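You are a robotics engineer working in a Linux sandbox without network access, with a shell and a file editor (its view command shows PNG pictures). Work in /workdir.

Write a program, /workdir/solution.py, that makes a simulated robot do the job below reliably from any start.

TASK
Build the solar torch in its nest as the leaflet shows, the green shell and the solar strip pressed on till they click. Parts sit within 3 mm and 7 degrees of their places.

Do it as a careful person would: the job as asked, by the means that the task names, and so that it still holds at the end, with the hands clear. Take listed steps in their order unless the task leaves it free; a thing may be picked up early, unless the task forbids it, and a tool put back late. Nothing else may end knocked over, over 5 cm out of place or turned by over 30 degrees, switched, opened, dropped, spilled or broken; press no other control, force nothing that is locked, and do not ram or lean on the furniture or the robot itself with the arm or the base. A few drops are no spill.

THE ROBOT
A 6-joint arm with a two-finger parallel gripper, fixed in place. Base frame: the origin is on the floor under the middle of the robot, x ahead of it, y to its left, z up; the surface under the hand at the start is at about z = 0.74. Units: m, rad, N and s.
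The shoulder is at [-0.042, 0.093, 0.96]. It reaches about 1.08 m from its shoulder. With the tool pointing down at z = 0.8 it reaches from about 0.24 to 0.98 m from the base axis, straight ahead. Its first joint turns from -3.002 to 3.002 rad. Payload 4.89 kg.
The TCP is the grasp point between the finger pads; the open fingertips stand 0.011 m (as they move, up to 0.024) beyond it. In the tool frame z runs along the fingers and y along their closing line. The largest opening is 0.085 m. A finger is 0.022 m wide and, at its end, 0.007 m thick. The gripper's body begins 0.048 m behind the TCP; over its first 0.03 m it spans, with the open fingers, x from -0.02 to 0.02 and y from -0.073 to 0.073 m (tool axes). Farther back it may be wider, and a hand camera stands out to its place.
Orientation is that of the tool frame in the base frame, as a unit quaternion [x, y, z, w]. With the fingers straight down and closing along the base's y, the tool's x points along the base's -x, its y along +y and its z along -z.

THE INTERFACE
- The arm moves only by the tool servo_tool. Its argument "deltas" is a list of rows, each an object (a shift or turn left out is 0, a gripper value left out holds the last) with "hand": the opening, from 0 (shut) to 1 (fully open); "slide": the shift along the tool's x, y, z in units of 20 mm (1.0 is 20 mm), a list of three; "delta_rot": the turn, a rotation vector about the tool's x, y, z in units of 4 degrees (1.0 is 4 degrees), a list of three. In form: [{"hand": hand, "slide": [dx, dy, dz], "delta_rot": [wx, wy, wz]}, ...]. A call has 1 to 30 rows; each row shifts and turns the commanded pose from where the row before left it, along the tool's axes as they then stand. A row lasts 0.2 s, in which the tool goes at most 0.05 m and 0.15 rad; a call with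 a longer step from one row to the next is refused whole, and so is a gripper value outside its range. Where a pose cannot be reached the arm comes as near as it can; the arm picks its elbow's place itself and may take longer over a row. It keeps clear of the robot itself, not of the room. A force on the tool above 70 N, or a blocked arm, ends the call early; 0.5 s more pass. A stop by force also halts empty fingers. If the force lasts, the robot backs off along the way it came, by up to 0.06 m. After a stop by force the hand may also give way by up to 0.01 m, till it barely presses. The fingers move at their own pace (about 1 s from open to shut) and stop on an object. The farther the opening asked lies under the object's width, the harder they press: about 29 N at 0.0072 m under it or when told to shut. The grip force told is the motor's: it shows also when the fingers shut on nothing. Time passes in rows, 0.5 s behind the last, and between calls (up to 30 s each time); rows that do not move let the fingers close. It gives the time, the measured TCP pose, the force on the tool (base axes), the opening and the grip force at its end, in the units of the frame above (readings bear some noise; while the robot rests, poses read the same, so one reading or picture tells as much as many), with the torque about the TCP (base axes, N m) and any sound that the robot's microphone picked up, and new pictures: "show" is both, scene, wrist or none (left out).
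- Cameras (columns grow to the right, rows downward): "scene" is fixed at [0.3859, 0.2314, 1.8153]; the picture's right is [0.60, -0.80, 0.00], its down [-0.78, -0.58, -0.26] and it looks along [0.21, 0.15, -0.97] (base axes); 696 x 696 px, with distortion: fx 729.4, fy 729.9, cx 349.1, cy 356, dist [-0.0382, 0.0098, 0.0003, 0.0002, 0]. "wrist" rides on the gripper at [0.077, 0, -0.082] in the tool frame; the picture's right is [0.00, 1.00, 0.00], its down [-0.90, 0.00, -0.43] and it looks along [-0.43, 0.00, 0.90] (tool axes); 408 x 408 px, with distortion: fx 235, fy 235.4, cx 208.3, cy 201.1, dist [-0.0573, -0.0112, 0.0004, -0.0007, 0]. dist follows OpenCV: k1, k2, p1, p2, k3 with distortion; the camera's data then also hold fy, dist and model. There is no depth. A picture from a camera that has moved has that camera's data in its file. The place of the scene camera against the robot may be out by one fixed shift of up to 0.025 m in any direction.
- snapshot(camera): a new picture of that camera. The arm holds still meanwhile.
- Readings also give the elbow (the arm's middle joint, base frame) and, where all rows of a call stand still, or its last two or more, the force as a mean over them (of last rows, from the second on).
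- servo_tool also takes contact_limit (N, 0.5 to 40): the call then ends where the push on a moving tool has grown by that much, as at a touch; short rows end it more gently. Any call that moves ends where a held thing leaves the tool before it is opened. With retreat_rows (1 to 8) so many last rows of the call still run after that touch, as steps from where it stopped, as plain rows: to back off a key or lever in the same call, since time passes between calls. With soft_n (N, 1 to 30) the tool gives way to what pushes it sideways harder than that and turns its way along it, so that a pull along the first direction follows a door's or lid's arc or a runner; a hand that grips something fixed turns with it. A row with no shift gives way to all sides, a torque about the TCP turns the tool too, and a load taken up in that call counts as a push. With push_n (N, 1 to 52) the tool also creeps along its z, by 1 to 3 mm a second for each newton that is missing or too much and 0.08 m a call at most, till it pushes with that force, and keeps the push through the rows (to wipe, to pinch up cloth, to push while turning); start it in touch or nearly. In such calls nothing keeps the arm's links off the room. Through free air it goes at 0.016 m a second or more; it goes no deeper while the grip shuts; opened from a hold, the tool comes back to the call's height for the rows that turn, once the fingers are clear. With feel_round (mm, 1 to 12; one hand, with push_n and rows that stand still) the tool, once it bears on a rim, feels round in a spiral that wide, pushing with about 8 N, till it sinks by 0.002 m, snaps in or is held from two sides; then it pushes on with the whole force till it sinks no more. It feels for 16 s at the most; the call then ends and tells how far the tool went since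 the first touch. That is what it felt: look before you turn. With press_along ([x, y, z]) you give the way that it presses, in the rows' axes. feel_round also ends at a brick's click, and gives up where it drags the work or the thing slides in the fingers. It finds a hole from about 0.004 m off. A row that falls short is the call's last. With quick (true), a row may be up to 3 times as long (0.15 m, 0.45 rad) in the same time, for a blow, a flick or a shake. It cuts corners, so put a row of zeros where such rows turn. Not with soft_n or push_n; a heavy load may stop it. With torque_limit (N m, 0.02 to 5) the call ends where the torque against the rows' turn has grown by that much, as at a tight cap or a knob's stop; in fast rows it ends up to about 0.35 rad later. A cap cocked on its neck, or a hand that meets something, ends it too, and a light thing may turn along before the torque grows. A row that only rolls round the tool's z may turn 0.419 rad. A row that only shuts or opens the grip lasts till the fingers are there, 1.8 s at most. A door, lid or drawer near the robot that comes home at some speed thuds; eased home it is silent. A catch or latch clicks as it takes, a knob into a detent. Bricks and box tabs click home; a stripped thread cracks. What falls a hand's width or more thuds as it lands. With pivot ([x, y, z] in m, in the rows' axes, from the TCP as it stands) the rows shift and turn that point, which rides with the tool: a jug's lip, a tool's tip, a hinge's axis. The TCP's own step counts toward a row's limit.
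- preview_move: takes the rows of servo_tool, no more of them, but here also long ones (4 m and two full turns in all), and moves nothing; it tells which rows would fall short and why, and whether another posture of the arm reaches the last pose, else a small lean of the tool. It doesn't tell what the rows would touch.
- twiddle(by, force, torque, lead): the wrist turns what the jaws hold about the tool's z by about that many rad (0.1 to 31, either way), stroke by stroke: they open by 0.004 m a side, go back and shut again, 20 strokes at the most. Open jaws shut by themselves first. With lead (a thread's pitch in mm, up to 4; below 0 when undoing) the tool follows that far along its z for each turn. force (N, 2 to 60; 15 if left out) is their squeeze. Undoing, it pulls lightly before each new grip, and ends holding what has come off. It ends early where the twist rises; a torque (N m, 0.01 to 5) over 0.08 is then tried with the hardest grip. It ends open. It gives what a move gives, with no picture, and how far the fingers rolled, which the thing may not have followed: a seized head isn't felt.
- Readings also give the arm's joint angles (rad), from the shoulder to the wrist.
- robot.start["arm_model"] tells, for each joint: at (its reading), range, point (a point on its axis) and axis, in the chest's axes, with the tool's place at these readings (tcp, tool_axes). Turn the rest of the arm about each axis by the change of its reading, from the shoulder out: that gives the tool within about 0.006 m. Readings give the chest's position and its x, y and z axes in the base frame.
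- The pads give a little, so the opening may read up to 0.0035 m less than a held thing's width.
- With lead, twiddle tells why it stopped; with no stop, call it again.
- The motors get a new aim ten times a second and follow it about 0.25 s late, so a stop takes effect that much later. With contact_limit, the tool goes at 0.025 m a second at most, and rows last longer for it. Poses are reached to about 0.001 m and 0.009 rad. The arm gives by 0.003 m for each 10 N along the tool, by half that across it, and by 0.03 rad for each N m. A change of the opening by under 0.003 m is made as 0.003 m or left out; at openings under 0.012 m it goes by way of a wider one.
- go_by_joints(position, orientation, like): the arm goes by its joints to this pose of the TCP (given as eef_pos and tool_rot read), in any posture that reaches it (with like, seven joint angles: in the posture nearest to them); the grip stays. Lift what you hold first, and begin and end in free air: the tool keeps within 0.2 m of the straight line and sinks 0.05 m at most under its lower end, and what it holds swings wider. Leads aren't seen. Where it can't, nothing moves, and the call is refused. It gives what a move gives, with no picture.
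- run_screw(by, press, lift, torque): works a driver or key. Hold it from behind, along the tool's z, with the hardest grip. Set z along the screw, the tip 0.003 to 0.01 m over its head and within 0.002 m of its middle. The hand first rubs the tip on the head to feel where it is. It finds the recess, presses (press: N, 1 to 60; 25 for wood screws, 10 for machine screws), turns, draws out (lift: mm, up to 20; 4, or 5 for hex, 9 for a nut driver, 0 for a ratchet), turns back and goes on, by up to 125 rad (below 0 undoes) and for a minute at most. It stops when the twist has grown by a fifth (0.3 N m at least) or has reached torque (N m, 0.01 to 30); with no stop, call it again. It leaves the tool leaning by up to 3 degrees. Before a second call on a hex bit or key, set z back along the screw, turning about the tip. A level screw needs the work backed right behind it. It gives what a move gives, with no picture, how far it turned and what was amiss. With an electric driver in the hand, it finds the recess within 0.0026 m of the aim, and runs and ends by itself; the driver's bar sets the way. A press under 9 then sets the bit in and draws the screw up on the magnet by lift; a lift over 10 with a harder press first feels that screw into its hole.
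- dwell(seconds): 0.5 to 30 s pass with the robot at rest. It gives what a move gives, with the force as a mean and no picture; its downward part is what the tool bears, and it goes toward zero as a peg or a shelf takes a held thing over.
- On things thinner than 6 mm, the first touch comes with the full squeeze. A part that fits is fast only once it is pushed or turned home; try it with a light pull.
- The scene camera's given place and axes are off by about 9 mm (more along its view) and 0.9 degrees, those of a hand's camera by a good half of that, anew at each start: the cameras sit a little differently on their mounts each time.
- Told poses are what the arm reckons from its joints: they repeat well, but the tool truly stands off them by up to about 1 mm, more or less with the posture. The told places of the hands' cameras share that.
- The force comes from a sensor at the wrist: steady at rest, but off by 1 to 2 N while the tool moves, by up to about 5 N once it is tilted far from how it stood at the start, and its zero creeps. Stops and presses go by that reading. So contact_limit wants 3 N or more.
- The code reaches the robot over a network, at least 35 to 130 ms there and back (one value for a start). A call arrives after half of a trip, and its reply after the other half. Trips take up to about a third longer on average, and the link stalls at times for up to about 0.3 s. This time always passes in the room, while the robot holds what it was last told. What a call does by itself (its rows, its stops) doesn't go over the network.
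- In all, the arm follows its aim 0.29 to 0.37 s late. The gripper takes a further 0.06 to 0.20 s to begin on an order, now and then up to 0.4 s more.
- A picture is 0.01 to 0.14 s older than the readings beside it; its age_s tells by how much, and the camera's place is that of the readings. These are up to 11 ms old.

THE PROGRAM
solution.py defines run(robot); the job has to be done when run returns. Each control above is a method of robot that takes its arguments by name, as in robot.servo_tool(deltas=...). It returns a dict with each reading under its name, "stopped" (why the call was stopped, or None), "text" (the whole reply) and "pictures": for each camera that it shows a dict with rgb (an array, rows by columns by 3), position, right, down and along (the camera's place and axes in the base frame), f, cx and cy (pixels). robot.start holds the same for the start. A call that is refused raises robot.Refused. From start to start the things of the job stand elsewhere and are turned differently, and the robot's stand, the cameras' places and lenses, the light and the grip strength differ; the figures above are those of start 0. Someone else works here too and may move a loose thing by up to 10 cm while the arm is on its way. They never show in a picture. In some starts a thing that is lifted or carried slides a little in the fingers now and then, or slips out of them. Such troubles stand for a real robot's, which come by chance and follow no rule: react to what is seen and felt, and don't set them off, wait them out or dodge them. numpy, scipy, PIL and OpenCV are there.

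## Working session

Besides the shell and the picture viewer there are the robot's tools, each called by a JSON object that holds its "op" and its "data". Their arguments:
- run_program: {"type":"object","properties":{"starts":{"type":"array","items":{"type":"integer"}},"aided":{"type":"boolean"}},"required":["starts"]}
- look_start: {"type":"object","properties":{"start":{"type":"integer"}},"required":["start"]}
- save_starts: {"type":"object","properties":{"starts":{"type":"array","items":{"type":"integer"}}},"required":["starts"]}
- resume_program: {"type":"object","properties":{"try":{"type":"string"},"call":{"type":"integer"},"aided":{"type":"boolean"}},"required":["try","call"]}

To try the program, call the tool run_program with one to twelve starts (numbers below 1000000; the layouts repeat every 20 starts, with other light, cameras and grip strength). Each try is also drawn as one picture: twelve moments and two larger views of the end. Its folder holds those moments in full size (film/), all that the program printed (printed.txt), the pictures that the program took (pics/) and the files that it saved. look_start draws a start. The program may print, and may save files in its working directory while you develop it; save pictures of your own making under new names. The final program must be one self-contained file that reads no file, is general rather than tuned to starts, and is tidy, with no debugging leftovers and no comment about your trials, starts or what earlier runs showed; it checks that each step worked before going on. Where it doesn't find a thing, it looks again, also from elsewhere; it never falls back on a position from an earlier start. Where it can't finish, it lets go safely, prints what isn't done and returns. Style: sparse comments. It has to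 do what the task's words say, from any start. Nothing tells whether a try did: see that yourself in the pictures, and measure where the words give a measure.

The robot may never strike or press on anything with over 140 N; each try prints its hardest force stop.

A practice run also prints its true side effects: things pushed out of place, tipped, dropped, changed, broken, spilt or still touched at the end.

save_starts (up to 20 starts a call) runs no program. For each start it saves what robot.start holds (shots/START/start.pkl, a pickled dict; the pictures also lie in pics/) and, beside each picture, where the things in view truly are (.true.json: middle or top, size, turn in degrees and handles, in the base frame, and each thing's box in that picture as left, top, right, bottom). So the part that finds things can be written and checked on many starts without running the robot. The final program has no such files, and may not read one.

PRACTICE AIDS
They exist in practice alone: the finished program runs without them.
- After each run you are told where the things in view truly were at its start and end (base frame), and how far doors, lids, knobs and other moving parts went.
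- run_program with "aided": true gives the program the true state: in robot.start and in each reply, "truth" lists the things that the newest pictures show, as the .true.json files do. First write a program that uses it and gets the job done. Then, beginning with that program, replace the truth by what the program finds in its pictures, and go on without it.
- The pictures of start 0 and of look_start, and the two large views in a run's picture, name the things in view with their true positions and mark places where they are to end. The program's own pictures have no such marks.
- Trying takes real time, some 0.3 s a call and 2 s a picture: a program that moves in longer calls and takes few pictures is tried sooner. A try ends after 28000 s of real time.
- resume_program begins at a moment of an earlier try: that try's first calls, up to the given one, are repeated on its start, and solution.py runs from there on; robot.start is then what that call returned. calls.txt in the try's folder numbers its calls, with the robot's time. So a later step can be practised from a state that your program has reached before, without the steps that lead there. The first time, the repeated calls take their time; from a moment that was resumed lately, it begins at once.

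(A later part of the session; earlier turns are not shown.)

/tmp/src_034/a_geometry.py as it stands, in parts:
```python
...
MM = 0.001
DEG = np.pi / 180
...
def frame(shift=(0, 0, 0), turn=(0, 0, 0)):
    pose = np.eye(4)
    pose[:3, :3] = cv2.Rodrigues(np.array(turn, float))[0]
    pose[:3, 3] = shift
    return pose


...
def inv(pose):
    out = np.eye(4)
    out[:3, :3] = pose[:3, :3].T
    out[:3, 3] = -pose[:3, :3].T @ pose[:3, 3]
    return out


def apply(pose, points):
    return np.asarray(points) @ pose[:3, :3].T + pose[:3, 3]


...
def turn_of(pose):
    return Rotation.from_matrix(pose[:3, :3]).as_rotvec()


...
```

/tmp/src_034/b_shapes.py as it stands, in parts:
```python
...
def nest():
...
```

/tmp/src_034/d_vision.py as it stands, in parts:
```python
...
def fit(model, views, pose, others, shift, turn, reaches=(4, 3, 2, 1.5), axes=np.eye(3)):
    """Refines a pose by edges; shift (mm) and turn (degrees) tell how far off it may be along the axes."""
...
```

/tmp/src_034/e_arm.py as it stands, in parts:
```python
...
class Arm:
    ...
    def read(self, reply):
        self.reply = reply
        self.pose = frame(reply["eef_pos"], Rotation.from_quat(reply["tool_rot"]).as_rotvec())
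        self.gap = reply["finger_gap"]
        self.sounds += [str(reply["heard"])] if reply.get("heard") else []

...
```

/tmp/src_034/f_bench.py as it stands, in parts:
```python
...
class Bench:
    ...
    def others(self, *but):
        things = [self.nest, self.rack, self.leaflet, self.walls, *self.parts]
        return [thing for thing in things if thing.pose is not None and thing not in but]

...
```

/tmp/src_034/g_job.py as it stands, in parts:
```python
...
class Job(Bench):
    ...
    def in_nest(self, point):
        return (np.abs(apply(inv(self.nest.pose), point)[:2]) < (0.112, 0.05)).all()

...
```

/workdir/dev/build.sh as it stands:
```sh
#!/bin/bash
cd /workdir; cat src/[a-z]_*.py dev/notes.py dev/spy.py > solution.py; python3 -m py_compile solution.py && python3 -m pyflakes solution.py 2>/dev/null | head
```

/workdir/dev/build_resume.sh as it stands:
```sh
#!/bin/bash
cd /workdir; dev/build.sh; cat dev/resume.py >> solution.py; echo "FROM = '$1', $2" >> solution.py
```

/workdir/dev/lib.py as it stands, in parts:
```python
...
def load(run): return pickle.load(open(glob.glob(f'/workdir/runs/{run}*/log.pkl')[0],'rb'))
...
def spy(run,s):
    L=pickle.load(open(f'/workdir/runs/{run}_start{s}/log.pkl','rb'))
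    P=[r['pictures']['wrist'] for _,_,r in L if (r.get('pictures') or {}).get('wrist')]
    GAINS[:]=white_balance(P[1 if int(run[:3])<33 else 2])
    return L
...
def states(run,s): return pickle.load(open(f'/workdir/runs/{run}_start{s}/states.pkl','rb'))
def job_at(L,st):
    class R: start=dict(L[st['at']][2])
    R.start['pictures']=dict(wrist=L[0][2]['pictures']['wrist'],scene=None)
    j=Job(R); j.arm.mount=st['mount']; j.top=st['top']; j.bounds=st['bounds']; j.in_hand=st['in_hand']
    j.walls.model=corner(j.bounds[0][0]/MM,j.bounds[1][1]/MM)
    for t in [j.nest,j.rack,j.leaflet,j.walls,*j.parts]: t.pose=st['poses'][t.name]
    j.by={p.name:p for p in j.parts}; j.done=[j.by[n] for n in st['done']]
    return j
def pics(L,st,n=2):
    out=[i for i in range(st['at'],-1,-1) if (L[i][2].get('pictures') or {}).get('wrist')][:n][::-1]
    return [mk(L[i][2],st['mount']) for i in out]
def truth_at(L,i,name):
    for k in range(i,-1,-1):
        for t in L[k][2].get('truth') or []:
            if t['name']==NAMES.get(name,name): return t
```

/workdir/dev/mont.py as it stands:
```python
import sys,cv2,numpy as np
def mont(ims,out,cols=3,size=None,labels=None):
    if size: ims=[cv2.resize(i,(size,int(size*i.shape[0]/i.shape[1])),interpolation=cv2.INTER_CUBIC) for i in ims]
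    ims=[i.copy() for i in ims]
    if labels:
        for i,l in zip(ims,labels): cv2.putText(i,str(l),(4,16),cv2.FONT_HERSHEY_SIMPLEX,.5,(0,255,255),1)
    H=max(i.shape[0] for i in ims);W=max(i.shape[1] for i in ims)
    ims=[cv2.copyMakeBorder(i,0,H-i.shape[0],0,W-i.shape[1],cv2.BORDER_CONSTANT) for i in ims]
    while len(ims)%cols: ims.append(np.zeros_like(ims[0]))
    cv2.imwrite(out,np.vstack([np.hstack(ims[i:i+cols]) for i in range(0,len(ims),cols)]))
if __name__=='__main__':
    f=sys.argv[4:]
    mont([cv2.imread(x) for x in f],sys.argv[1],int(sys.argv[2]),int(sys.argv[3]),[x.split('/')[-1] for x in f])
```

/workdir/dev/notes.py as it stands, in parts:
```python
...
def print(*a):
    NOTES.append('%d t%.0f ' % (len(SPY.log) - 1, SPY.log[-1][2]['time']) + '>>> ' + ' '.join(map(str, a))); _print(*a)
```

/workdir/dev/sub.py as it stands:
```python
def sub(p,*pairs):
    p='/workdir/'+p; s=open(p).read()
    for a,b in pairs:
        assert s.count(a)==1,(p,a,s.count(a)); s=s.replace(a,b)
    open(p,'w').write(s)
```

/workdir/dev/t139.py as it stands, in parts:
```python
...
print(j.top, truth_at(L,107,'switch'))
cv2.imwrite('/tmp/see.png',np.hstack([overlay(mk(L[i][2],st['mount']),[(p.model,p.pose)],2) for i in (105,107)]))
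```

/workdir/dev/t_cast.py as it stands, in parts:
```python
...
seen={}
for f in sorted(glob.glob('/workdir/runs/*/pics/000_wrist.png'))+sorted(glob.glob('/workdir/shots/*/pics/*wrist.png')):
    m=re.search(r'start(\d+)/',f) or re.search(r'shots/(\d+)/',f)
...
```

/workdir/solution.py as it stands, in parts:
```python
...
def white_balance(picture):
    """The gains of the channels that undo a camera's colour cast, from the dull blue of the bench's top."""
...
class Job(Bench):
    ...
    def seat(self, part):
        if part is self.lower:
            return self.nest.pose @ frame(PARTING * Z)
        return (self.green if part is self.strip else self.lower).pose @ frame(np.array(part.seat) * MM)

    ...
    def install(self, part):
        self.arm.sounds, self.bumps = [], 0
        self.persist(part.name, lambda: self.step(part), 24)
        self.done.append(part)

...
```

View /workdir/runs/034_start152/film.png

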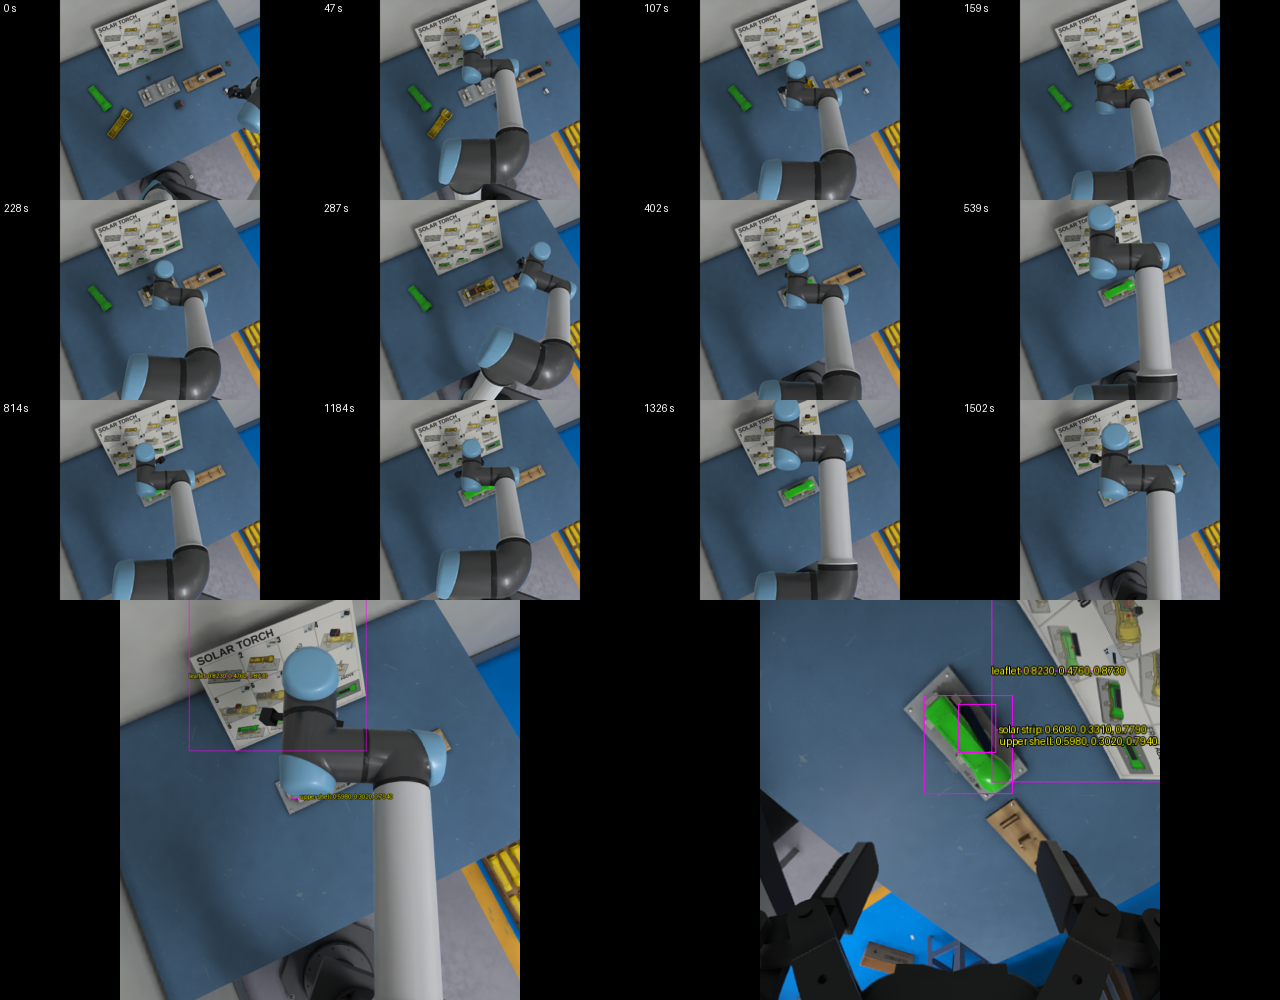

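View /workdir/runs/034_start151/film.png

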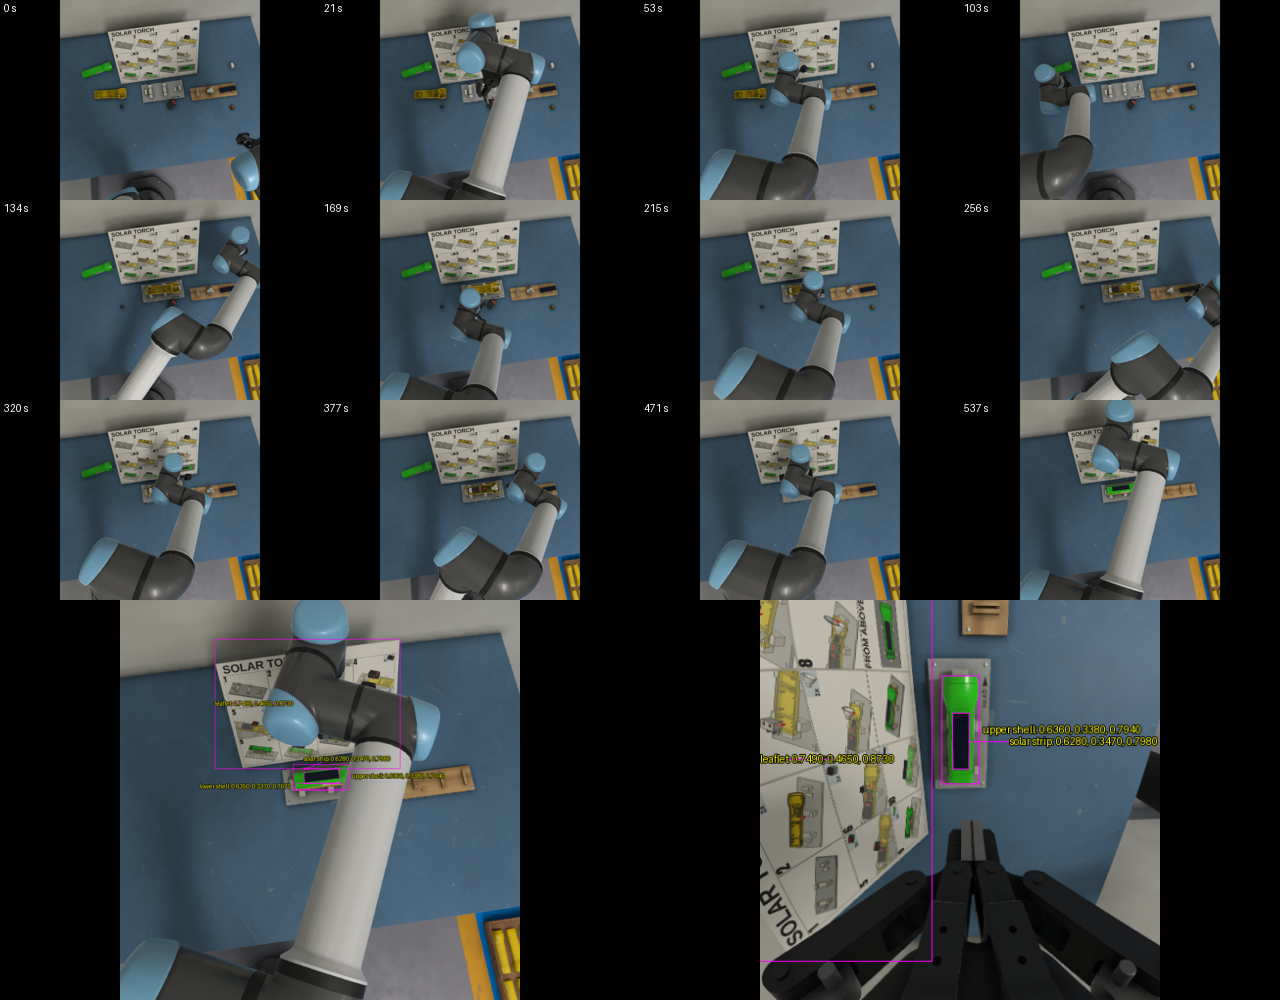

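```bash
cd /workdir; cp solution.py /workdir/dev/final_034.py; dev/build.sh; cat dev/resume.py; cat dev/inject.py; cat dev/t_case.py; cat dev/t_rank.py
```

```text
def _continue(robot):
    import pickle, glob
    L = pickle.load(open(f'/workdir/runs/{FROM[0]}/log.pkl', 'rb'))
    st = [x for x in pickle.load(open(f'/workdir/runs/{FROM[0]}/states.pkl', 'rb')) if x['at'] == FROM[1]][-1]
    robot.start['pictures'] = dict(wrist=L[0][2]['pictures']['wrist'], scene=None)
    j = Job(robot); j.arm.mount = st['mount']; j.top = st['top']; j.bounds = st['bounds']
    j.walls.model = corner(j.bounds[0][0] / MM, j.bounds[1][1] / MM)
    for t in [j.nest, j.rack, j.leaflet, j.walls, *j.parts]: t.pose = st['poses'][t.name]
    by = {p.name: p for p in j.parts}; j.done = [by[n] for n in st['done']]; j.lean = 3
    try: j.install(by[st['part']])
    except Failure as f: print(f)
    j.withdraw()
_run = _continue


import os as _os, sys as _sys
_PLAN = {}
def _plan(robot):
    import re
    seed = int(abs(robot.start['pictures']['scene']['f']) * 1000 + abs(robot.start['eef_pos'][0]) * 1e4)
    rng = np.random.default_rng(seed)
    pool = POOL
    names = rng.choice(pool, COUNT, replace=False)
    _PLAN.update({str(n): rng.uniform(-.25, .85) for n in names})
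_old_getattr = _Spy.__getattr__
def _getattr(self, name):
    plain = _old_getattr(self, name)
    if name != 'servo_tool': return plain
    def call(**kw):
        f = _sys._getframe(1); names = []
        while f: names.append((f.f_code.co_name, f.f_locals.get('self'))); f = f.f_back
        job = next((s for n, s in names if isinstance(s, Job)), None)
        if job and job.held and job.held.name in _PLAN and (_PLAN[job.held.name] < 0 or any(n == 'travel' for n, _ in names) and len(kw['deltas']) > 5):
            share = _PLAN.pop(job.held.name); rows = [dict(r) for r in kw['deltas']] + [{}] * 2; k = 1 if share < 0 else min(int(share * len(rows)), len(rows) - 4, 26)
            rows[k] = dict(rows[k], hand=min(1, (job.arm.gap + .012) / OPEN))
            plain(deltas=rows[:k + 4], show='none')
            out = plain(deltas=[{'hand': 0}]); out['stopped'] = 'INJECT %s left the tool' % job.held.name
            SPY.log[-1][2]['stopped'] = out['stopped']
            return out
        return plain(**kw)
    return call
_Spy.__getattr__ = _getattr
_run2 = run
def run(robot):
    _plan(robot); _run2(robot)
import sys,lib; from lib import *
from t_loc import err
out=[]; lib.note=lambda *a: out.append(a)
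for spec in sys.argv[1:]:
    run,s,at=spec.split('/'); L=spy(run,s); st=[x for x in states(run,s) if x['at']==int(at)][-1]; j=job_at(L,st); p=j.by[st['part']]; vs=pics(L,st); j.lean=3; j.astray=True
    t0=time.time(); j.take_in(p,vs); pose=j.locate(p,vs); f=out[-1][2]
    if pose is None:
        q=j.find(p,vs,[p.foot]); print(spec,p.name,'none',' '.join('%.2f'%a for a in f),'find',None if q is None else err(L,st,p,q)); continue
    p.pose=pose; e=err(L,st,p,pose); txt='seated' if j.seated(p) else 'direct' if j.direct_grip(p,pose) else 'detour' if j.detour(p) else ''
    if not txt:
        class A(Exception): pass
        def tr(goal,*a,**k): raise A(goal)
        j.travel=tr
        try: j.drag(p)
        except A as a: import traceback; fr=a.__traceback__.tb_next.tb_frame.f_locals; txt='drag %s tilt %s'%(fr['shift']@j.nest.pose[:3,:3]/MM,fr['tilt'])
        except Trouble as a: txt=str(a)
    print(spec,p.name,e[0],'%.0f %.0f'%e[1:],' '.join('%.2f'%a for a in f),txt,'at',np.round(apply(inv(j.nest.pose),p.middle)/MM),'%.0fs'%(time.time()-t0),flush=True)
import sys,lib; from lib import *
from t_true import true_poses
for spec in sys.argv[1:]:
    run,s,at=spec.split('/'); L=spy(run,s); st=[x for x in states(run,s) if x['at']==int(at)][-1]; j=job_at(L,st); p=j.by[st['part']]; vs=pics(L,st); j.lean=3
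    j.take_in(p,vs); t=truth_at(L,st['at'],p.name); others=j.others(p)
    f=sorted((fit(p.model,vs,P,others,(1,1,1),(4,4,4),(3,2,1.5))[::-1] for P in true_poses(p,t)),key=lambda a:-a[0])[:4]
    m,T=best(polish(p,vs,P,others) for _,P in f)
    got=[]; old=lib.match_colours
    def spy_mc(*a,**k): r=old(*a,**k); got.append(r); return r
    lib.match_colours=spy_mc; ground=np.r_[p.middle[:2],j.top]; kept=lib.rummage(p,vs,ground,.045,others); lib.match_colours=old
    c=frame(p.model.middle)
    def d(P): a=apart(p.like(P,T)@c,T@c); return a[0]/MM,a[1]/DEG
    print(spec,p.name,'guess off',((p.middle-t['centre'])/MM).round(),'truth score',['%.0f %.2f'%(x[0]/MM**2,x[1]) for x in old(p,vs,[T],.002,others,11)])
    for h,r in enumerate(got):
        near=[(i,x) for i,x in enumerate(r) if d(x[2])[0]<7 and d(x[2])[1]<25]
        print('  h',h,'top %.0f'%(r[0][0]/MM**2),'at',(apply(r[0][2],p.model.middle)-t['centre']).round(3)/MM,[(i,'%.0f'%(x[0]/MM**2),'%.0f/%.0f'%d(x[2]),possible(p,x[2],others,j.top)) for i,x in near[:2]])
    print('  kept',['%.0f/%.0f'%d(P) for P in kept])
    for P in sorted(kept,key=lambda P:d(P)[0]+d(P)[1]/3)[:2]:
        Q,q=fit(p.model,vs,P,others,(3,3,4),(12,12,12),(7,6,5,4,3,2,1.5)); r=polish(p,vs,Q,others)
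        print('  fit','%.0f/%.0f'%d(P),'-> %.0f/%.0f'%d(Q),'q %.2f'%q,'polish %.2f'%r[0],possible(p,r[1],others,j.top),propped(p,r[1],others),'near',[round(o.model.distance(apply(inv(o.pose),[ground]),.1)/MM) for o in others])
```

{"op": "run_program", "data": {"starts": [152,153], "aided": true}}

```text
start 152: the program ran to its end; ended at 469 s after 164 calls; force stops 0; side effects: none; picture: runs/035_start152/film.png
truly, at the start (base frame, m): lower shell middle [0.35, 0.441, 0.75], turned -16.0 degrees; charging pin block middle [0.726, -0.058, 0.751], turned -40.0 degrees; torch battery middle [0.56, 0.167, 0.751], turned -38.0 degrees; circuit board middle [0.898, -0.025, 0.747], turned -80.0 degrees; switch block middle [0.65, 0.385, 0.75], turned 18.0 degrees; lamp cup middle [0.743, 0.103, 0.771], turned -135.0 degrees; round lens middle [0.699, 0.147, 0.771], turned -45.0 degrees; upper shell middle [0.446, 0.606, 0.754], turned -119.0 degrees; solar strip middle [0.812, 0.034, 0.76], turned -45.0 degrees
truly, at the end (base frame, m): lower shell middle [0.599, 0.302, 0.767], turned -45.0 degrees; upper shell middle [0.6, 0.303, 0.794], turned -45.0 degrees; solar strip middle [0.592, 0.311, 0.798], turned -45.0 degrees; leaflet middle [0.823, 0.476, 0.873], turned -46.0 degrees
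The torch is built.

start 153: the program ran to its end; ended at 631 s after 201 calls; force stops 0; side effects: none; picture: runs/035_start153/film.png
truly, at the start (base frame, m): lower shell middle [0.013, 0.549, 0.75], turned -2.0 degrees; charging pin block middle [0.126, 0.669, 0.751], turned 14.0 degrees; torch battery middle [0.463, 0.403, 0.751], turned 67.0 degrees; circuit board middle [0.14, 0.38, 0.747], turned -105.0 degrees; switch block middle [0.167, 0.659, 0.75], turned 103.0 degrees; lamp cup middle [0.453, 0.498, 0.771], turned -90.0 degrees; round lens middle [0.39, 0.498, 0.771], turned 0.0 degrees; upper shell middle [-0.111, 0.687, 0.754], turned -122.0 degrees; solar strip middle [0.55, 0.498, 0.76], turned 0.0 degrees
truly, at the end (base frame, m): lower shell middle [0.21, 0.538, 0.767], turned 0.0 degrees; upper shell middle [0.21, 0.539, 0.794], turned 0.0 degrees; solar strip middle [0.198, 0.539, 0.798], turned 0.0 degrees; leaflet middle [0.228, 0.819, 0.873], turned 1.0 degrees
pin block: stopped in row 7: the held thing left the tool; the commanded pose is now the measured one
pin block: stopped in row 19: the held thing left the tool; the commanded pose is now the measured one
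The torch is built.
```

```bash
cd /workdir; ls runs/034_start152/pics | grep png | tail -95 | tr '\n' ' ' | sed 's/_wrist.png//g'; echo; ls runs/034_start153/pics | grep png | tail -60 | tr '\n' ' ' | sed 's/_wrist.png//g'; echo; grep -n "strip" runs/035_start152/notes.txt | cut -c1-120;  grep -n "locate solar" runs/035_start153/notes.txt | cut -c1-120; cat runs/034_start152/pics/274_wrist.json 2>/dev/null | head -c 600; sed -n 150,200p runs/034_start153/calls.txt | tr '\n' ';' | sed 's/ s servo_tool//g'
```

```text
183 188 190 198 199 202 203 204 205 206 207 208 210 211 213 216 217 218 219 220 221 222 223 224 226 228 230 231 232 233 234 235 236 237 239 241 242 244 245 246 247 249 250 251 253 260 262 264 265 266 267 269 270 271 272 273 274 277 278 279 280 281 282 283 284 285 287 289 290 291 292 293 294 295 297 298 299 302 303 304 305 306 307 309 310 311 313 315 316 317 318 319 320 322 323 
115 117 119 124 130 131 133 134 136 141 147 148 150 151 152 153 156 160 167 168 176 177 178 179 181 186 190 191 199 200 208 209 217 218 226 227 230 231 232 233 234 235 236 237 239 246 247 249 255 256 259 265 266 268 274 276 278 282 288 289 
129:144 t427 locate solar strip [1.00]
130:144 t427 truth solar strip err [-0.41 0.139 -0.65] yaw 0 tilt 0/0
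131:144 t427 off seat solar strip [351.79 -38.13 -40.45] [2.99 0.396 0.196]
132:146 t431 hover solar strip 0.86 0.85 [0.283 0.22 -0.01]
133:148 t436 gripped solar strip 24.90 [-0.28 0.00 -0.71] 39.00
134:150 t440 in hand solar strip 0.775 0.775
136:150 t440 truth solar strip err [-0.58 0.288 -0.22] yaw 0 tilt 3/3
137:152 t443 down solar strip [0 0] 0.98 0.91 [0.372 -0.03 -0.97] False
139:157 t454 locate solar strip [0.99]
140:157 t454 truth solar strip err [-1.23 -0.35 0.087] yaw 0 tilt 3/3
141:157 t454 off seat solar strip [0.153 -0.80 0.00] [0.001 -0.18 0.226]
155:181 t587 locate solar strip [1.02]
165:194 t615 locate solar strip [0.97]
{"position": [0.5814, 0.3417, 0.9354], "right": [-0.1981, 0.9801, -0.0038], "down": [0.8832, 0.1802, 0.433], "along": [0.4252, 0.0824, -0.9014], "f": 235.0, "cx": 208.3, "cy": 201.1, "fy": 235.4, "dist": [-0.0573, -0.0112, 0.0004, -0.0007, 0], "model": "radial", "age_s": 0.042}150 454.5;151 455.5;152 456.9;153 457.9;154 461.9;155 466.6;156 497.5;157 504.3;158 506.1;159 509.5;160 510.9;161 511.9;162 515.9;163 520.5;164 551.5;165 558.3;166 560.1;167 563.4;168 564.8;169 565.8;170 569.8;171 574.5;172 605.4;173 612.4;174 614.2;175 617.6;176 619.0;177 620.0;178 623.9;179 628.6;180 659.5;181 665.3;182 667.2;183 670.5;184 671.9;185 672.9;186 676.9;187 681.5;188 713.3;189 718.5;190 721.7;191 725.5;192 729.4;193 733.2;194 737.4;195 743.4;196 748.0;197 750.1;198 754.3;199 756.9;200 758.7;
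```

```bash
cd /workdir; sed -n 138,172p runs/034_start152/calls.txt | tr '\n' ';' | sed 's/ s servo_tool//g'; echo;  sed -n 138,156p runs/034_start153/calls.txt | tr '\n' ';' | sed 's/ s servo_tool//g'; python - <<'E'
import sys; sys.path.insert(0,'dev')
from sub import sub
sub('dev/resume.py',("j.arm.mount = st['mount'];","j.arm.mount = st['mount']; j.arm.gains = white_balance([r['pictures']['wrist'] for _, _, r in L if (r.get('pictures') or {}).get('wrist')][2]);"),
("    try: j.install(","    if len(FROM) > 2: by[st['part']].pose = j.seat(by[st['part']]); j.astray = True\n    try: j.install("))
E
dev/build_resume.sh 035_start152 "144, 1"; tail -1 solution.py
```

```text
138 410.9;139 412.1;140 413.1;141 416.9;142 421.6;143 425.2;144 429.8;145 431.5;146 434.0;147 436.5;148 438.0;149 439.1;150 442.9;151 444.1;152 444.9;153 446.2;154 447.1;155 451.0;156 455.6;157 486.5;158 492.2;159 494.1;160 497.4;161 498.6;162 499.5;163 502.8;164 507.4;165 539.3;166 544.2;167 547.3;168 551.1;169 554.8;170 558.5;171 562.7;172 568.5;
138 422.0;139 423.4;140 424.4;141 428.4;142 433.0;143 436.8;144 441.5;145 443.2;146 445.8;147 448.5;148 449.9;149 451.0;150 454.5;151 455.5;152 456.9;153 457.9;154 461.9;155 466.6;156 497.5;FROM = '035_start152', 144, 1
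```

{"op": "resume_program", "data": {"try": "034_start152", "call": 154, "aided": true}}

```text
start 152: the program ran to its end; ended at 591 s after 51 calls; force stops 0; side effects: none; picture: runs/036_start152/film.png
truly, at the start (base frame, m): lower shell middle [0.35, 0.441, 0.75], turned -16.0 degrees; charging pin block middle [0.726, -0.058, 0.751], turned -40.0 degrees; torch battery middle [0.56, 0.167, 0.751], turned -38.0 degrees; circuit board middle [0.898, -0.025, 0.747], turned -80.0 degrees; switch block middle [0.65, 0.385, 0.75], turned 18.0 degrees; lamp cup middle [0.743, 0.103, 0.771], turned -135.0 degrees; round lens middle [0.699, 0.147, 0.771], turned -45.0 degrees; upper shell middle [0.446, 0.606, 0.754], turned -119.0 degrees; solar strip middle [0.812, 0.034, 0.76], turned -45.0 degrees
truly, at the end (base frame, m): upper shell middle [0.599, 0.301, 0.794], turned -45.0 degrees; solar strip middle [0.591, 0.309, 0.798], turned -45.0 degrees; leaflet middle [0.823, 0.476, 0.873], turned -46.0 degrees
solar strip: the fingers did not close on it
solar strip: stopped in row 5: the held thing left the tool; the commanded pose is now the measured one
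```

```bash
cd /workdir; cut -c1-170 runs/036_start152/notes.txt; cd dev; cat > t_old.py <<'E'
from lib import *
import sys
run,a,b=sys.argv[1],int(sys.argv[2]),int(sys.argv[3])
fs=[f for f in sorted(glob.glob(f'/workdir/runs/{run}/pics/*_wrist.png')) if a<=int(f.split('/')[-1][:3])<=b][:12]
ims=[cv2.putText(cv2.resize((255*(cv2.imread(f)/255.)**.7).astype(np.uint8),(490,490)),f.split('/')[-1][:3],(5,25),0,.8,(0,0,255),2) for f in fs]
while len(ims)%4: ims.append(ims[0]*0)
cv2.imwrite('/tmp/see.png',np.vstack([np.hstack(ims[i:i+4]) for i in range(0,len(ims),4)]))
E
python t_old.py 034_start152 166 199
```

```text
3 t457 torch [0.445 0.491] [0.253 0.714 -0.07] [3.00 -0.02 -0.06]
3 t457 locate solar strip [1.02]
3 t457 truth solar strip err [-0.61 -0.10 0.68] yaw 0 tilt 3/4
3 t457 off seat solar strip [-0.07 9.26 0.00] [0. 0.21 -0.68]
5 t463 hover solar strip 0.88 0.87 [0.299 0.331 -0.03]
8 t470 >>> solar strip: the fingers did not close on it
12 t482 torch [0.62 0.472] [-0.07 -1.05 -0.02] [3.00 -0.00 0.152]
12 t482 locate solar strip [0.00 0.99 0.97]
12 t482 truth solar strip err [0.229 0.693 1.12] yaw 180 tilt 0/0
12 t482 off seat solar strip [-4.10 63.17 -58.76] [-2.90 -0.09 0.377]
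15 t505 drag solar strip [25.00 43.30 0.00] 0 [-0.25 0.135 -1.02]
20 t518 locate solar strip [1.06 0.454 0.048]
20 t518 truth solar strip err [0.344 -0.10 -0.11] yaw -180 tilt 0/0
20 t518 off seat solar strip [-13.95 104.94 -61.24] [-3.03 0.092 1.05]
22 t526 hover solar strip 0.90 0.90 [0.135 0.189 -0.01]
24 t530 gripped solar strip 24.90 [-0.01 -0.00 0.529] 39.00
26 t533 >>> solar strip: stopped in row 5: the held thing left the tool; the commanded pose is now the measured one
31 t545 locate solar strip [0.97 0.93 0.446]
31 t545 truth solar strip err [0.93 0.28 0.718] yaw -180 tilt 0/0
31 t545 off seat solar strip [-13.83 105.24 -61.42] [-3.24 0.139 0.789]
33 t554 hover solar strip 0.82 0.89 [-0. 0.204 -0.01]
35 t558 gripped solar strip 24.90 [-0.48 0.00 -0.03] 39.00
37 t562 in hand solar strip 0.749 0.752
37 t562 slid [-0.03 -0.15 1.39] [-0. -1.00 -0.00]
37 t562 truth solar strip err [-0.76 0.368 -0.64] yaw 0 tilt 3/3
39 t564 down solar strip [0 0] 0.773 0.283 [-0.40 0.272 -0.76] False
44 t575 torch [0.587 0.571] [-0.05 -0.60 -0.04] [3.00 -0.02 -0.05]
44 t575 locate solar strip [1.00]
44 t575 truth solar strip err [-0.32 -0.27 -0.30] yaw 0 tilt 3/3
44 t575 off seat solar strip [0.51 -0.90 0.00] [-0. 0.448 0.041]
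47 t584 touch -0.66 0.298
48 t586 push 23 [-0.16 -1.39 2.35] [snap]
```

View /tmp/see.png

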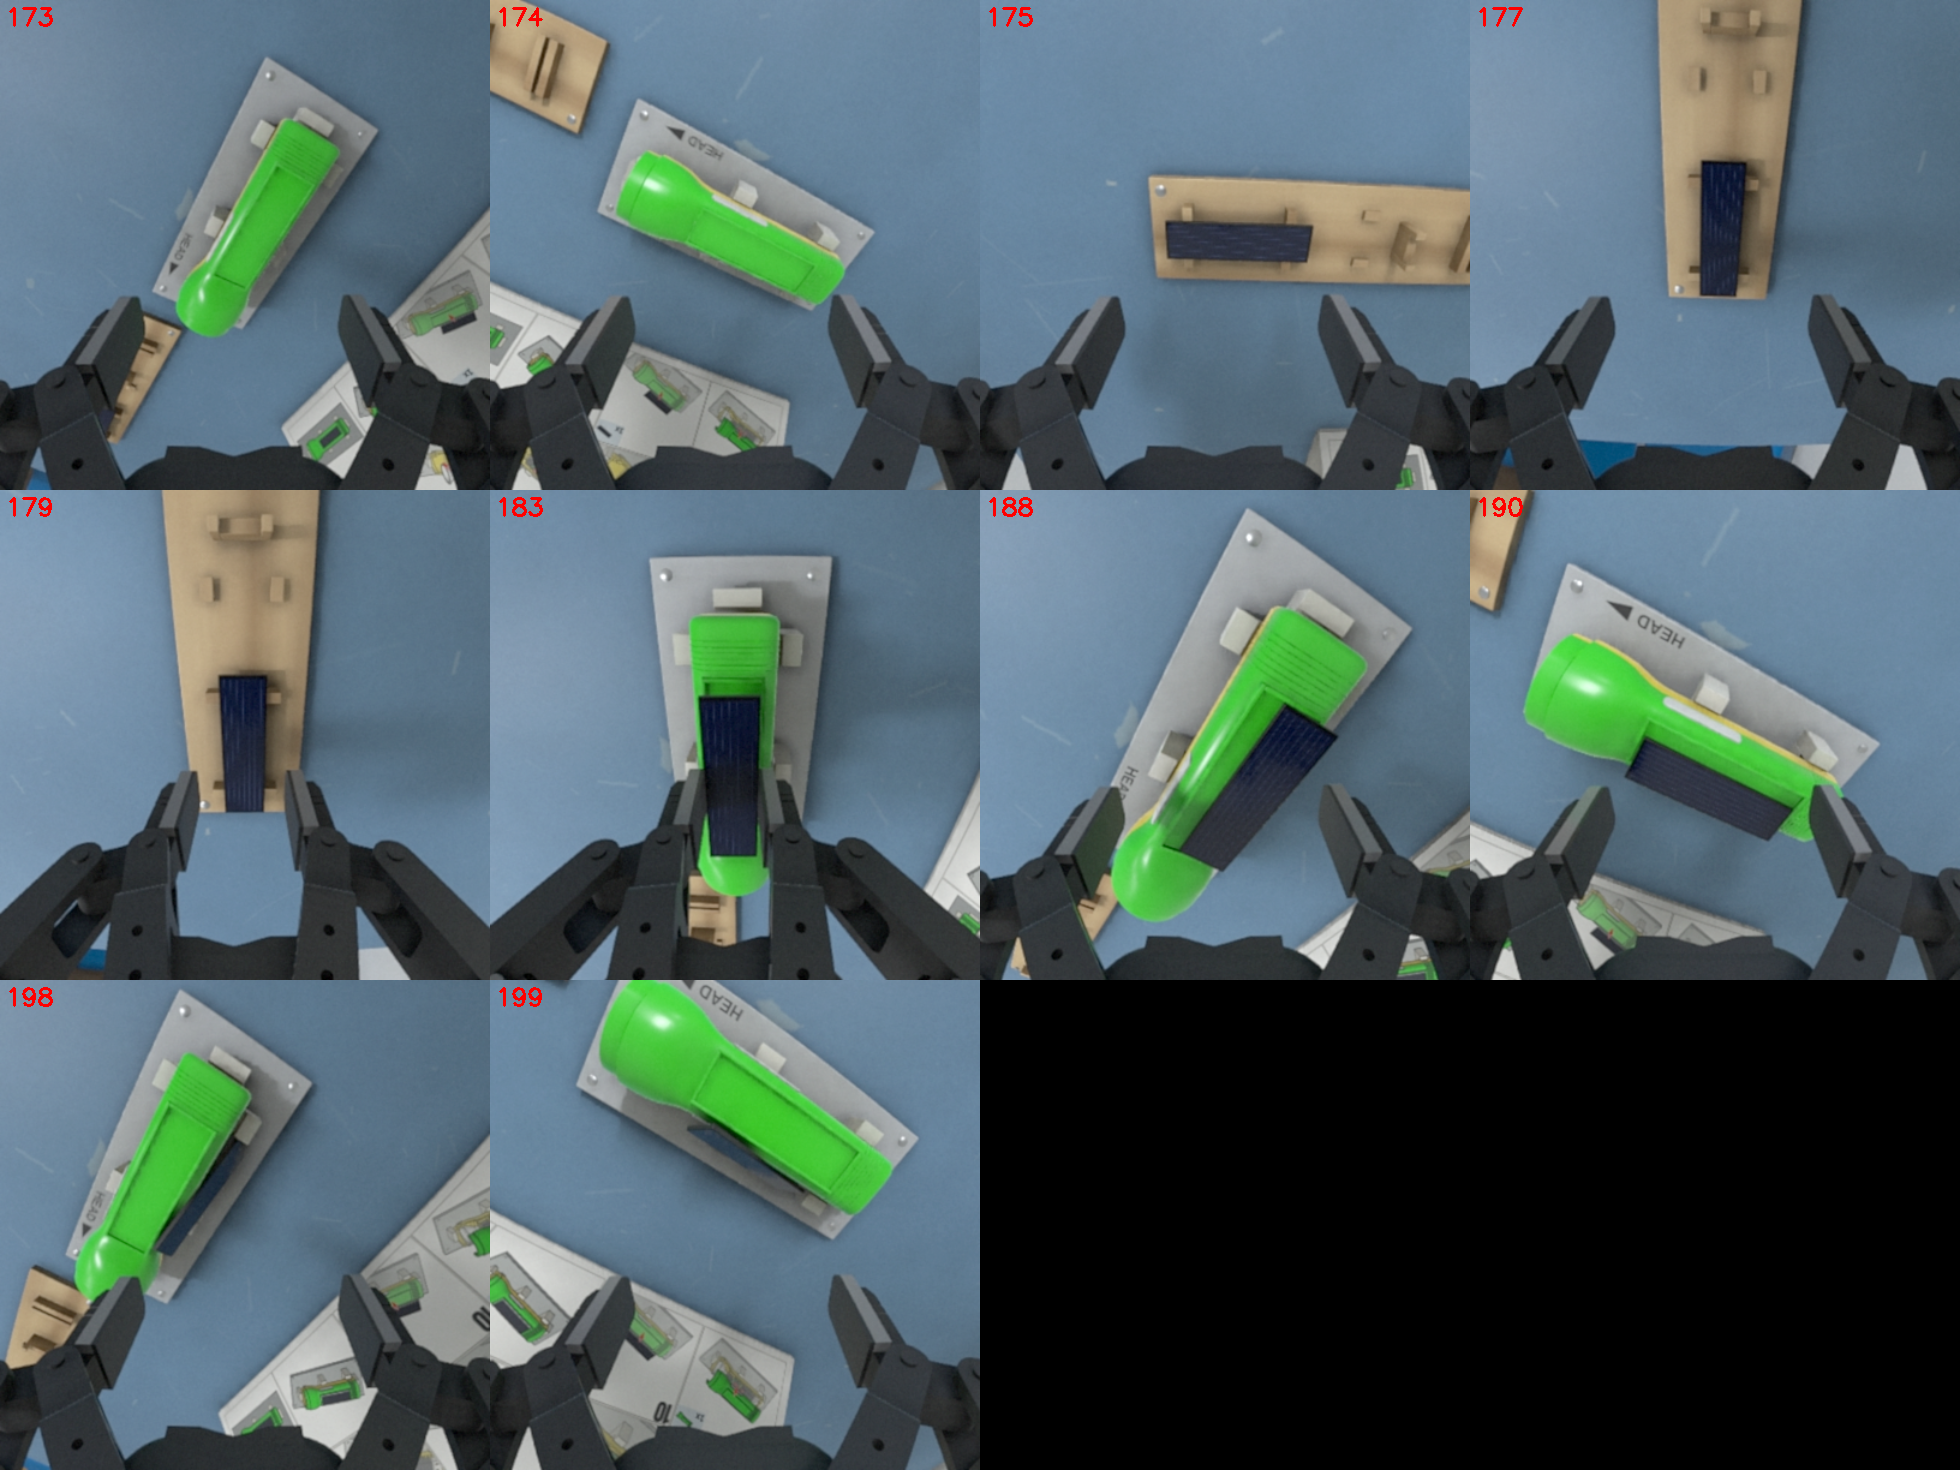

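```bash
cd /workdir/dev; cat > t_strip.py <<'E'
from lib import *
import re
rows=[]
for d in sorted(sum((glob.glob(f'/workdir/runs/{r}_start*') for r in ('029','030','031','032','033','035','036')),[])):
    N=open(d+'/notes.txt').read().splitlines()
    for i,l in enumerate(N):
        m=re.match(r'(\d+) t\d+ off seat solar strip \[(.*?)\] \[(.*?)\]',l)
        if not m: continue
        sh=np.array(m.group(2).split(),float)
        if np.abs(sh[:2]).max()>40 or abs(sh[2])>12: continue
        nxt=[x for x in N[i+1:i+6]]
        res='press '+('ok@%s'%[x.split()[3] for x in nxt if 'push' in x and 'snap' in x][0] if any('snap' in x for x in nxt) else 'FAIL') if nxt and 'touch' in nxt[0] else (nxt[0].split()[2] if nxt else '')
        torch=[x for x in N[max(0,i-4):i] if ' torch ' in x]
        rows.append((d[-12:],m.group(1),sh,m.group(3),res,torch[-1].split('torch')[1][:45] if torch else ''))
ok=np.array([r[2] for r in rows if 'ok' in r[4]]); print(len(ok),ok.mean(0),ok.std(0),np.sort(ok[:,1]))
for r in rows:
    if 'ok@23' not in r[4]: print(*r)
L=spy('036',152); print(truth_at(L,3,'solar strip'),truth_at(L,3,'green shell'),truth_at(L,44,'solar strip'),truth_at(L,44,'green shell'),sep='\n')
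E
python t_strip.py
```

```text
59 [ 0.42 -0.61  0.07] [0.24 0.58 0.32] [-2.71 -2.1  -1.97 -1.83 -1.18 -1.01 -0.92 -0.9  -0.9  -0.87 -0.85 -0.8  -0.78 -0.77 -0.76 -0.72 -0.71 -0.7  -0.69 -0.69 -0.68 -0.66 -0.66 -0.64 -0.64 -0.62 -0.62 -0.6  -0.6  -0.59 -0.59 -0.59 -0.56
 -0.55 -0.54 -0.5  -0.5  -0.44 -0.44 -0.43 -0.42 -0.41 -0.39 -0.36 -0.36 -0.34 -0.33 -0.31 -0.31 -0.28 -0.27 -0.22 -0.18 -0.17 -0.14 -0.08 -0.07  0.08  1.91]
033_start134 174 [0.36 1.77 0.  ] 0.002 0.312 -0.25 press FAIL  [0.535 0.525] [0.379 -0.76 0.111] [-3.00 -0.
036_start152 3 [-0.07  9.26  0.  ] 0. 0.21 -0.68 hover  [0.445 0.491] [0.253 0.714 -0.07] [3.00 -0.0
{'name': 'solar strip', 'centre': [0.598, 0.317, 0.799], 'size': [0.088, 0.025, 0.003], 'yaw': -46.0, 'tilt': 4, 'foot_top_z': [0.797, 0.802]}
{'name': 'upper shell', 'centre': [0.6, 0.302, 0.794], 'size': [0.168, 0.056, 0.028], 'yaw': -45.0, 'tilt': 3, 'foot_top_z': [0.779, 0.809]}
{'name': 'solar strip', 'centre': [0.59, 0.309, 0.8], 'size': [0.088, 0.025, 0.003], 'yaw': -45.0, 'tilt': 3, 'foot_top_z': [0.798, 0.802]}
{'name': 'upper shell', 'centre': [0.598, 0.301, 0.794], 'size': [0.168, 0.056, 0.028], 'yaw': -45.0, 'tilt': 3, 'foot_top_z': [0.779, 0.809]}
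```

```bash
cd /workdir/dev; cat > t_lean.py <<'E'
from lib import *
for d in sorted(sum((glob.glob(f'/workdir/runs/{r}_start*') for r in sys.argv[1:]),[])):
    run,s=d.split('/')[-1].split('_start'); L=spy(run,s)
    S=[st for st in states(run,s) if st['tag']=='inspect' and 'green shell' in st['done']]
    for st in S:
        j=job_at(L,st); p=j.by[st['part']]
        if not j.in_nest(p.middle): continue
        vs=pics(L,st); N=j.nest.pose; seat=j.seat(j.lower); out=[]
        lean=turn_of(inv(seat)@j.green.pose)[0]/DEG
        for roll in (-3,3):
            f=[fit(j.green.model,vs,seat@frame(y*MM*Y,roll*DEG*X),j.others(j.green,j.lower),(.5,.5,.3),(.02,.1,.3),(3,2,1.5,1.5),seat[:3,:3])[::-1] for y in (-.8,.8)]
            out+=['%.2f(%.1f)'%(q,apply(inv(N)@P,(-.0114,0,.0186))[1]/MM) for q,P in f]+['|']
        t=truth_at(L,st['at'],'green shell'); u=truth_at(L,st['at'],'solar strip')
        print(run,s,st['at'],p.name[:5],'lean %+.0f'%lean,*out,'true shell y %.1f'%(apply(inv(N),t['centre'])[1]/MM),'strip y %.1f'%(apply(inv(N),u['centre'])[1]/MM) if p is j.strip else '')
E
export OMP_NUM_THREADS=1 OPENBLAS_NUM_THREADS=1; python t_lean.py 033 035
```

```text
033 134 159 green lean +4 0.53(0.3) 0.54(0.8) | 0.54(-1.8) 0.51(-0.9) | true shell y -1.1 
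033 134 174 solar lean -3 0.53(0.2) 0.52(0.7) | 0.58(-1.2) 0.59(-0.9) | true shell y -1.1 strip y 1.9
033 134 184 solar lean -3 0.57(0.1) 0.53(0.7) | 0.56(-1.8) 0.60(-0.9) | true shell y -1.1 strip y 2.9
033 134 193 solar lean -3 0.52(-0.0) 0.49(0.3) | 0.64(-1.5) 0.64(-1.4) | true shell y -2.1 strip y -3.1
033 135 201 green lean +2 0.61(0.2) 0.60(0.3) | 0.63(-1.9) 0.44(-0.9) | true shell y -0.7 
033 135 216 solar lean -3 0.60(-0.2) 0.40(0.6) | 0.67(-1.9) 0.65(-1.6) | true shell y -1.7 strip y -2.7
033 136 159 green lean +1 0.56(0.7) 0.56(1.1) | 0.56(-1.5) 0.55(-0.6) | true shell y -1.2 
033 136 174 solar lean -3 0.37(0.4) 0.68(1.8) | 0.41(-1.9) 0.52(0.3) | true shell y 0.9 strip y 1.6
033 137 152 green lean +2 0.47(-0.2) 0.41(0.9) | 0.49(-1.9) 0.45(-1.1) | true shell y -1.4 
033 137 167 solar lean -3 0.50(-0.5) 0.27(1.6) | 0.55(-1.7) 0.54(-1.6) | true shell y -1.4 strip y -2.9
033 138 148 green lean +3 0.64(0.5) 0.62(0.7) | 0.69(-1.3) 0.69(-1.1) | true shell y -0.9 
033 138 163 solar lean +3 0.60(0.3) 0.61(0.9) | 0.73(-1.0) 0.74(-0.8) | true shell y -0.9 strip y -1.0
033 139 221 green lean +4 0.64(0.6) 0.63(0.6) | 0.61(-1.4) 0.62(-1.1) | true shell y -0.9 
033 139 236 solar lean +3 0.63(0.7) 0.63(0.8) | 0.64(-1.1) 0.65(-0.8) | true shell y -0.9 strip y -0.9
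033 140 162 green lean -1 0.57(0.8) 0.52(2.0) | 0.57(-0.9) 0.57(-0.7) | true shell y 0.8 
033 140 177 solar lean +3 0.61(0.6) 0.59(1.4) | 0.48(-1.0) 0.69(-0.1) | true shell y -0.6 strip y -0.7
033 141 179 green lean +1 0.50(0.4) 0.49(0.7) | 0.54(-2.1) 0.45(-1.0) | true shell y -0.8 
033 141 194 solar lean -3 0.36(0.3) 0.65(1.8) | 0.39(-1.6) 0.51(-0.1) | true shell y 0.7 strip y 1.3
033 142 157 green lean +1 0.47(0.0) 0.35(1.1) | 0.49(-2.1) 0.44(-0.9) | true shell y -0.6 
033 142 172 solar lean -3 0.55(1.0) 0.71(1.5) | 0.40(-1.8) 0.54(-0.0) | true shell y 0.4 strip y 1.4
033 143 144 green lean +5 0.48(1.2) 0.56(1.6) | 0.48(-0.9) 0.51(-0.4) | true shell y 0.1 
033 143 159 solar lean +3 0.39(0.1) 0.51(1.6) | 0.44(-0.9) 0.55(-0.2) | true shell y 0.1 strip y -0.8
033 144 146 green lean +4 0.62(-0.3) 0.53(0.3) | 0.61(-1.8) 0.57(-1.5) | true shell y -1.4 
033 144 172 solar lean -3 0.57(-0.4) 0.31(1.7) | 0.62(-1.7) 0.30(-0.1) | true shell y -1.4 strip y -17.1
033 144 199 solar lean -3 0.63(0.9) 0.69(1.4) | 0.46(-1.4) 0.56(-0.2) | true shell y 0.8 strip y 0.8
033 145 156 green lean -1 0.53(0.9) 0.59(2.0) | 0.39(-1.3) 0.57(-0.2) | true shell y 1.1 
033 145 171 solar lean -3 0.42(0.5) 0.78(2.6) | 0.43(-1.2) 0.49(0.1) | true shell y 1.8 strip y 2.5
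035 152 142 green lean +3 0.52(0.5) 0.51(0.6) | 0.56(-2.3) 0.48(-1.0) | true shell y -0.9 
035 152 157 solar lean -3 0.65(0.7) 0.66(0.9) | 0.49(-1.6) 0.51(-0.6) | true shell y 0.5 strip y 0.6
035 153 179 green lean -3 0.58(0.8) 0.68(1.6) | 0.54(-1.0) 0.62(-0.2) | true shell y 1.1 
035 153 194 solar lean -3 0.41(0.5) 0.72(1.8) | 0.44(-1.4) 0.59(-0.0) | true shell y 1.1 strip y 1.1
```

```bash
cd /workdir/dev; cat > t_lean2.py <<'E'
from lib import *
k=int(sys.argv[1]); rows=[]
for d in sorted(sum((glob.glob(f'/workdir/runs/{r}_start*') for r in sys.argv[2:]),[]))[k::2]:
    run,s=d.split('/')[-1].split('_start'); L=spy(run,s)
    S=[st for st in states(run,s) if st['tag']=='inspect' and 'green shell' in st['done']]
    for n,st in enumerate(S):
        j=job_at(L,st); p=j.by[st['part']]
        if not j.in_nest(p.middle) or n+1>=len(S)+(n>0): continue
        vs=pics(L,st); N=j.nest.pose; seat=j.seat(j.lower)
        lean=turn_of(inv(seat)@S[1]['poses']['green shell'])[0]/DEG
        t=truth_at(L,st['at'],'green shell'); ty=apply(inv(N),t['centre'])[1]/MM; f={}
        for roll,y in product((-3,0,3),(-1.6,-.8,0,.8,1.6)):
            P,q=fit(j.green.model,vs,seat@frame(y*MM*Y,roll*DEG*X),j.others(j.green,j.lower),(.5,.5,.3),(.02,.1,.3),(3,2,1.5,1.5),seat[:3,:3])
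            f[roll,y]=(q,apply(inv(N)@P,j.green.model.middle)[1]/MM-ty)
        rows.append((run,s,n,3*np.sign(lean),ty,f))
pickle.dump(rows,open(f'/tmp/lean{k}.pkl','wb'))
E
export OMP_NUM_THREADS=1 OPENBLAS_NUM_THREADS=1; python t_lean2.py 0 029 030 031 032 033 035 & python t_lean2.py 1 029 030 031 032 033 035; wait; cat > t_lean3.py <<'E'
import pickle,numpy as np
rows=pickle.load(open('/tmp/lean0.pkl','rb'))+pickle.load(open('/tmp/lean1.pkl','rb'))
def ev(name,g):
    for lab,sel in (('bare',[r for r in rows if r[2]==0]),('strip',[r for r in rows if r[2]>0])):
        e=np.array([g(r) for r in sel]); print('%-22s %-5s n %d mean %.2f sd %.2f rms %.2f >1.5: %d >2: %d max %.1f'%(name,lab,len(e),e.mean(),e.std(),np.sqrt((e**2).mean()),(abs(e)>1.5).sum(),(abs(e)>2).sum(),abs(e).max()))
ev('now',lambda r:max(r[5][r[3],y] for y in (-.8,.8))[1])
ev('both',lambda r:max(r[5][a,y] for a in (-3,3) for y in (-.8,.8))[1])
ev('both 3',lambda r:max(r[5][a,y] for a in (-3,3) for y in (-.8,0,.8))[1])
ev('both 5',lambda r:max(r[5][a,y] for a in (-3,3) for y in (-1.6,-.8,0,.8,1.6))[1])
ev('all',lambda r:max(r[5].values())[1])
ev('level',lambda r:max(r[5][0,y] for y in (-1.6,-.8,0,.8,1.6))[1])
def soft(r,T,keys):
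    q,e=np.array([r[5][k] for k in keys]).T; w=np.exp((q-q.max())/T); return (w*e).sum()/w.sum()
for T in (.02,.05): ev('soft %s'%T,lambda r:soft(r,T,[(a,y) for a in (-3,3) for y in (-.8,.8)]))
E
python t_lean3.py
```

```text
now                    bare  n 60 mean 0.20 sd 0.97 rms 0.99 >1.5: 8 >2: 1 max 2.0
now                    strip n 95 mean 0.26 sd 0.69 rms 0.74 >1.5: 5 >2: 0 max 1.9
both                   bare  n 60 mean 0.08 sd 0.95 rms 0.95 >1.5: 2 >2: 1 max 2.1
both                   strip n 95 mean 0.48 sd 0.43 rms 0.64 >1.5: 2 >2: 0 max 1.8
both 3                 bare  n 60 mean 0.16 sd 0.94 rms 0.95 >1.5: 4 >2: 1 max 2.1
both 3                 strip n 95 mean 0.44 sd 0.46 rms 0.64 >1.5: 5 >2: 0 max 1.6
both 5                 bare  n 60 mean 0.06 sd 0.93 rms 0.94 >1.5: 4 >2: 1 max 2.1
both 5                 strip n 95 mean 0.38 sd 0.41 rms 0.56 >1.5: 2 >2: 0 max 1.6
all                    bare  n 60 mean 0.02 sd 0.87 rms 0.87 >1.5: 4 >2: 1 max 2.1
all                    strip n 95 mean 0.34 sd 0.38 rms 0.51 >1.5: 0 >2: 0 max 1.4
level                  bare  n 60 mean 0.03 sd 0.66 rms 0.66 >1.5: 1 >2: 0 max 1.6
level                  strip n 95 mean 0.36 sd 0.44 rms 0.57 >1.5: 1 >2: 0 max 1.7
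soft 0.02              bare  n 60 mean 0.19 sd 0.74 rms 0.76 >1.5: 2 >2: 0 max 1.8
soft 0.02              strip n 95 mean 0.44 sd 0.36 rms 0.57 >1.5: 0 >2: 0 max 1.4
soft 0.05              bare  n 60 mean 0.23 sd 0.62 rms 0.66 >1.5: 0 >2: 0 max 1.5
soft 0.05              strip n 95 mean 0.42 sd 0.35 rms 0.55 >1.5: 0 >2: 0 max 1.5
```

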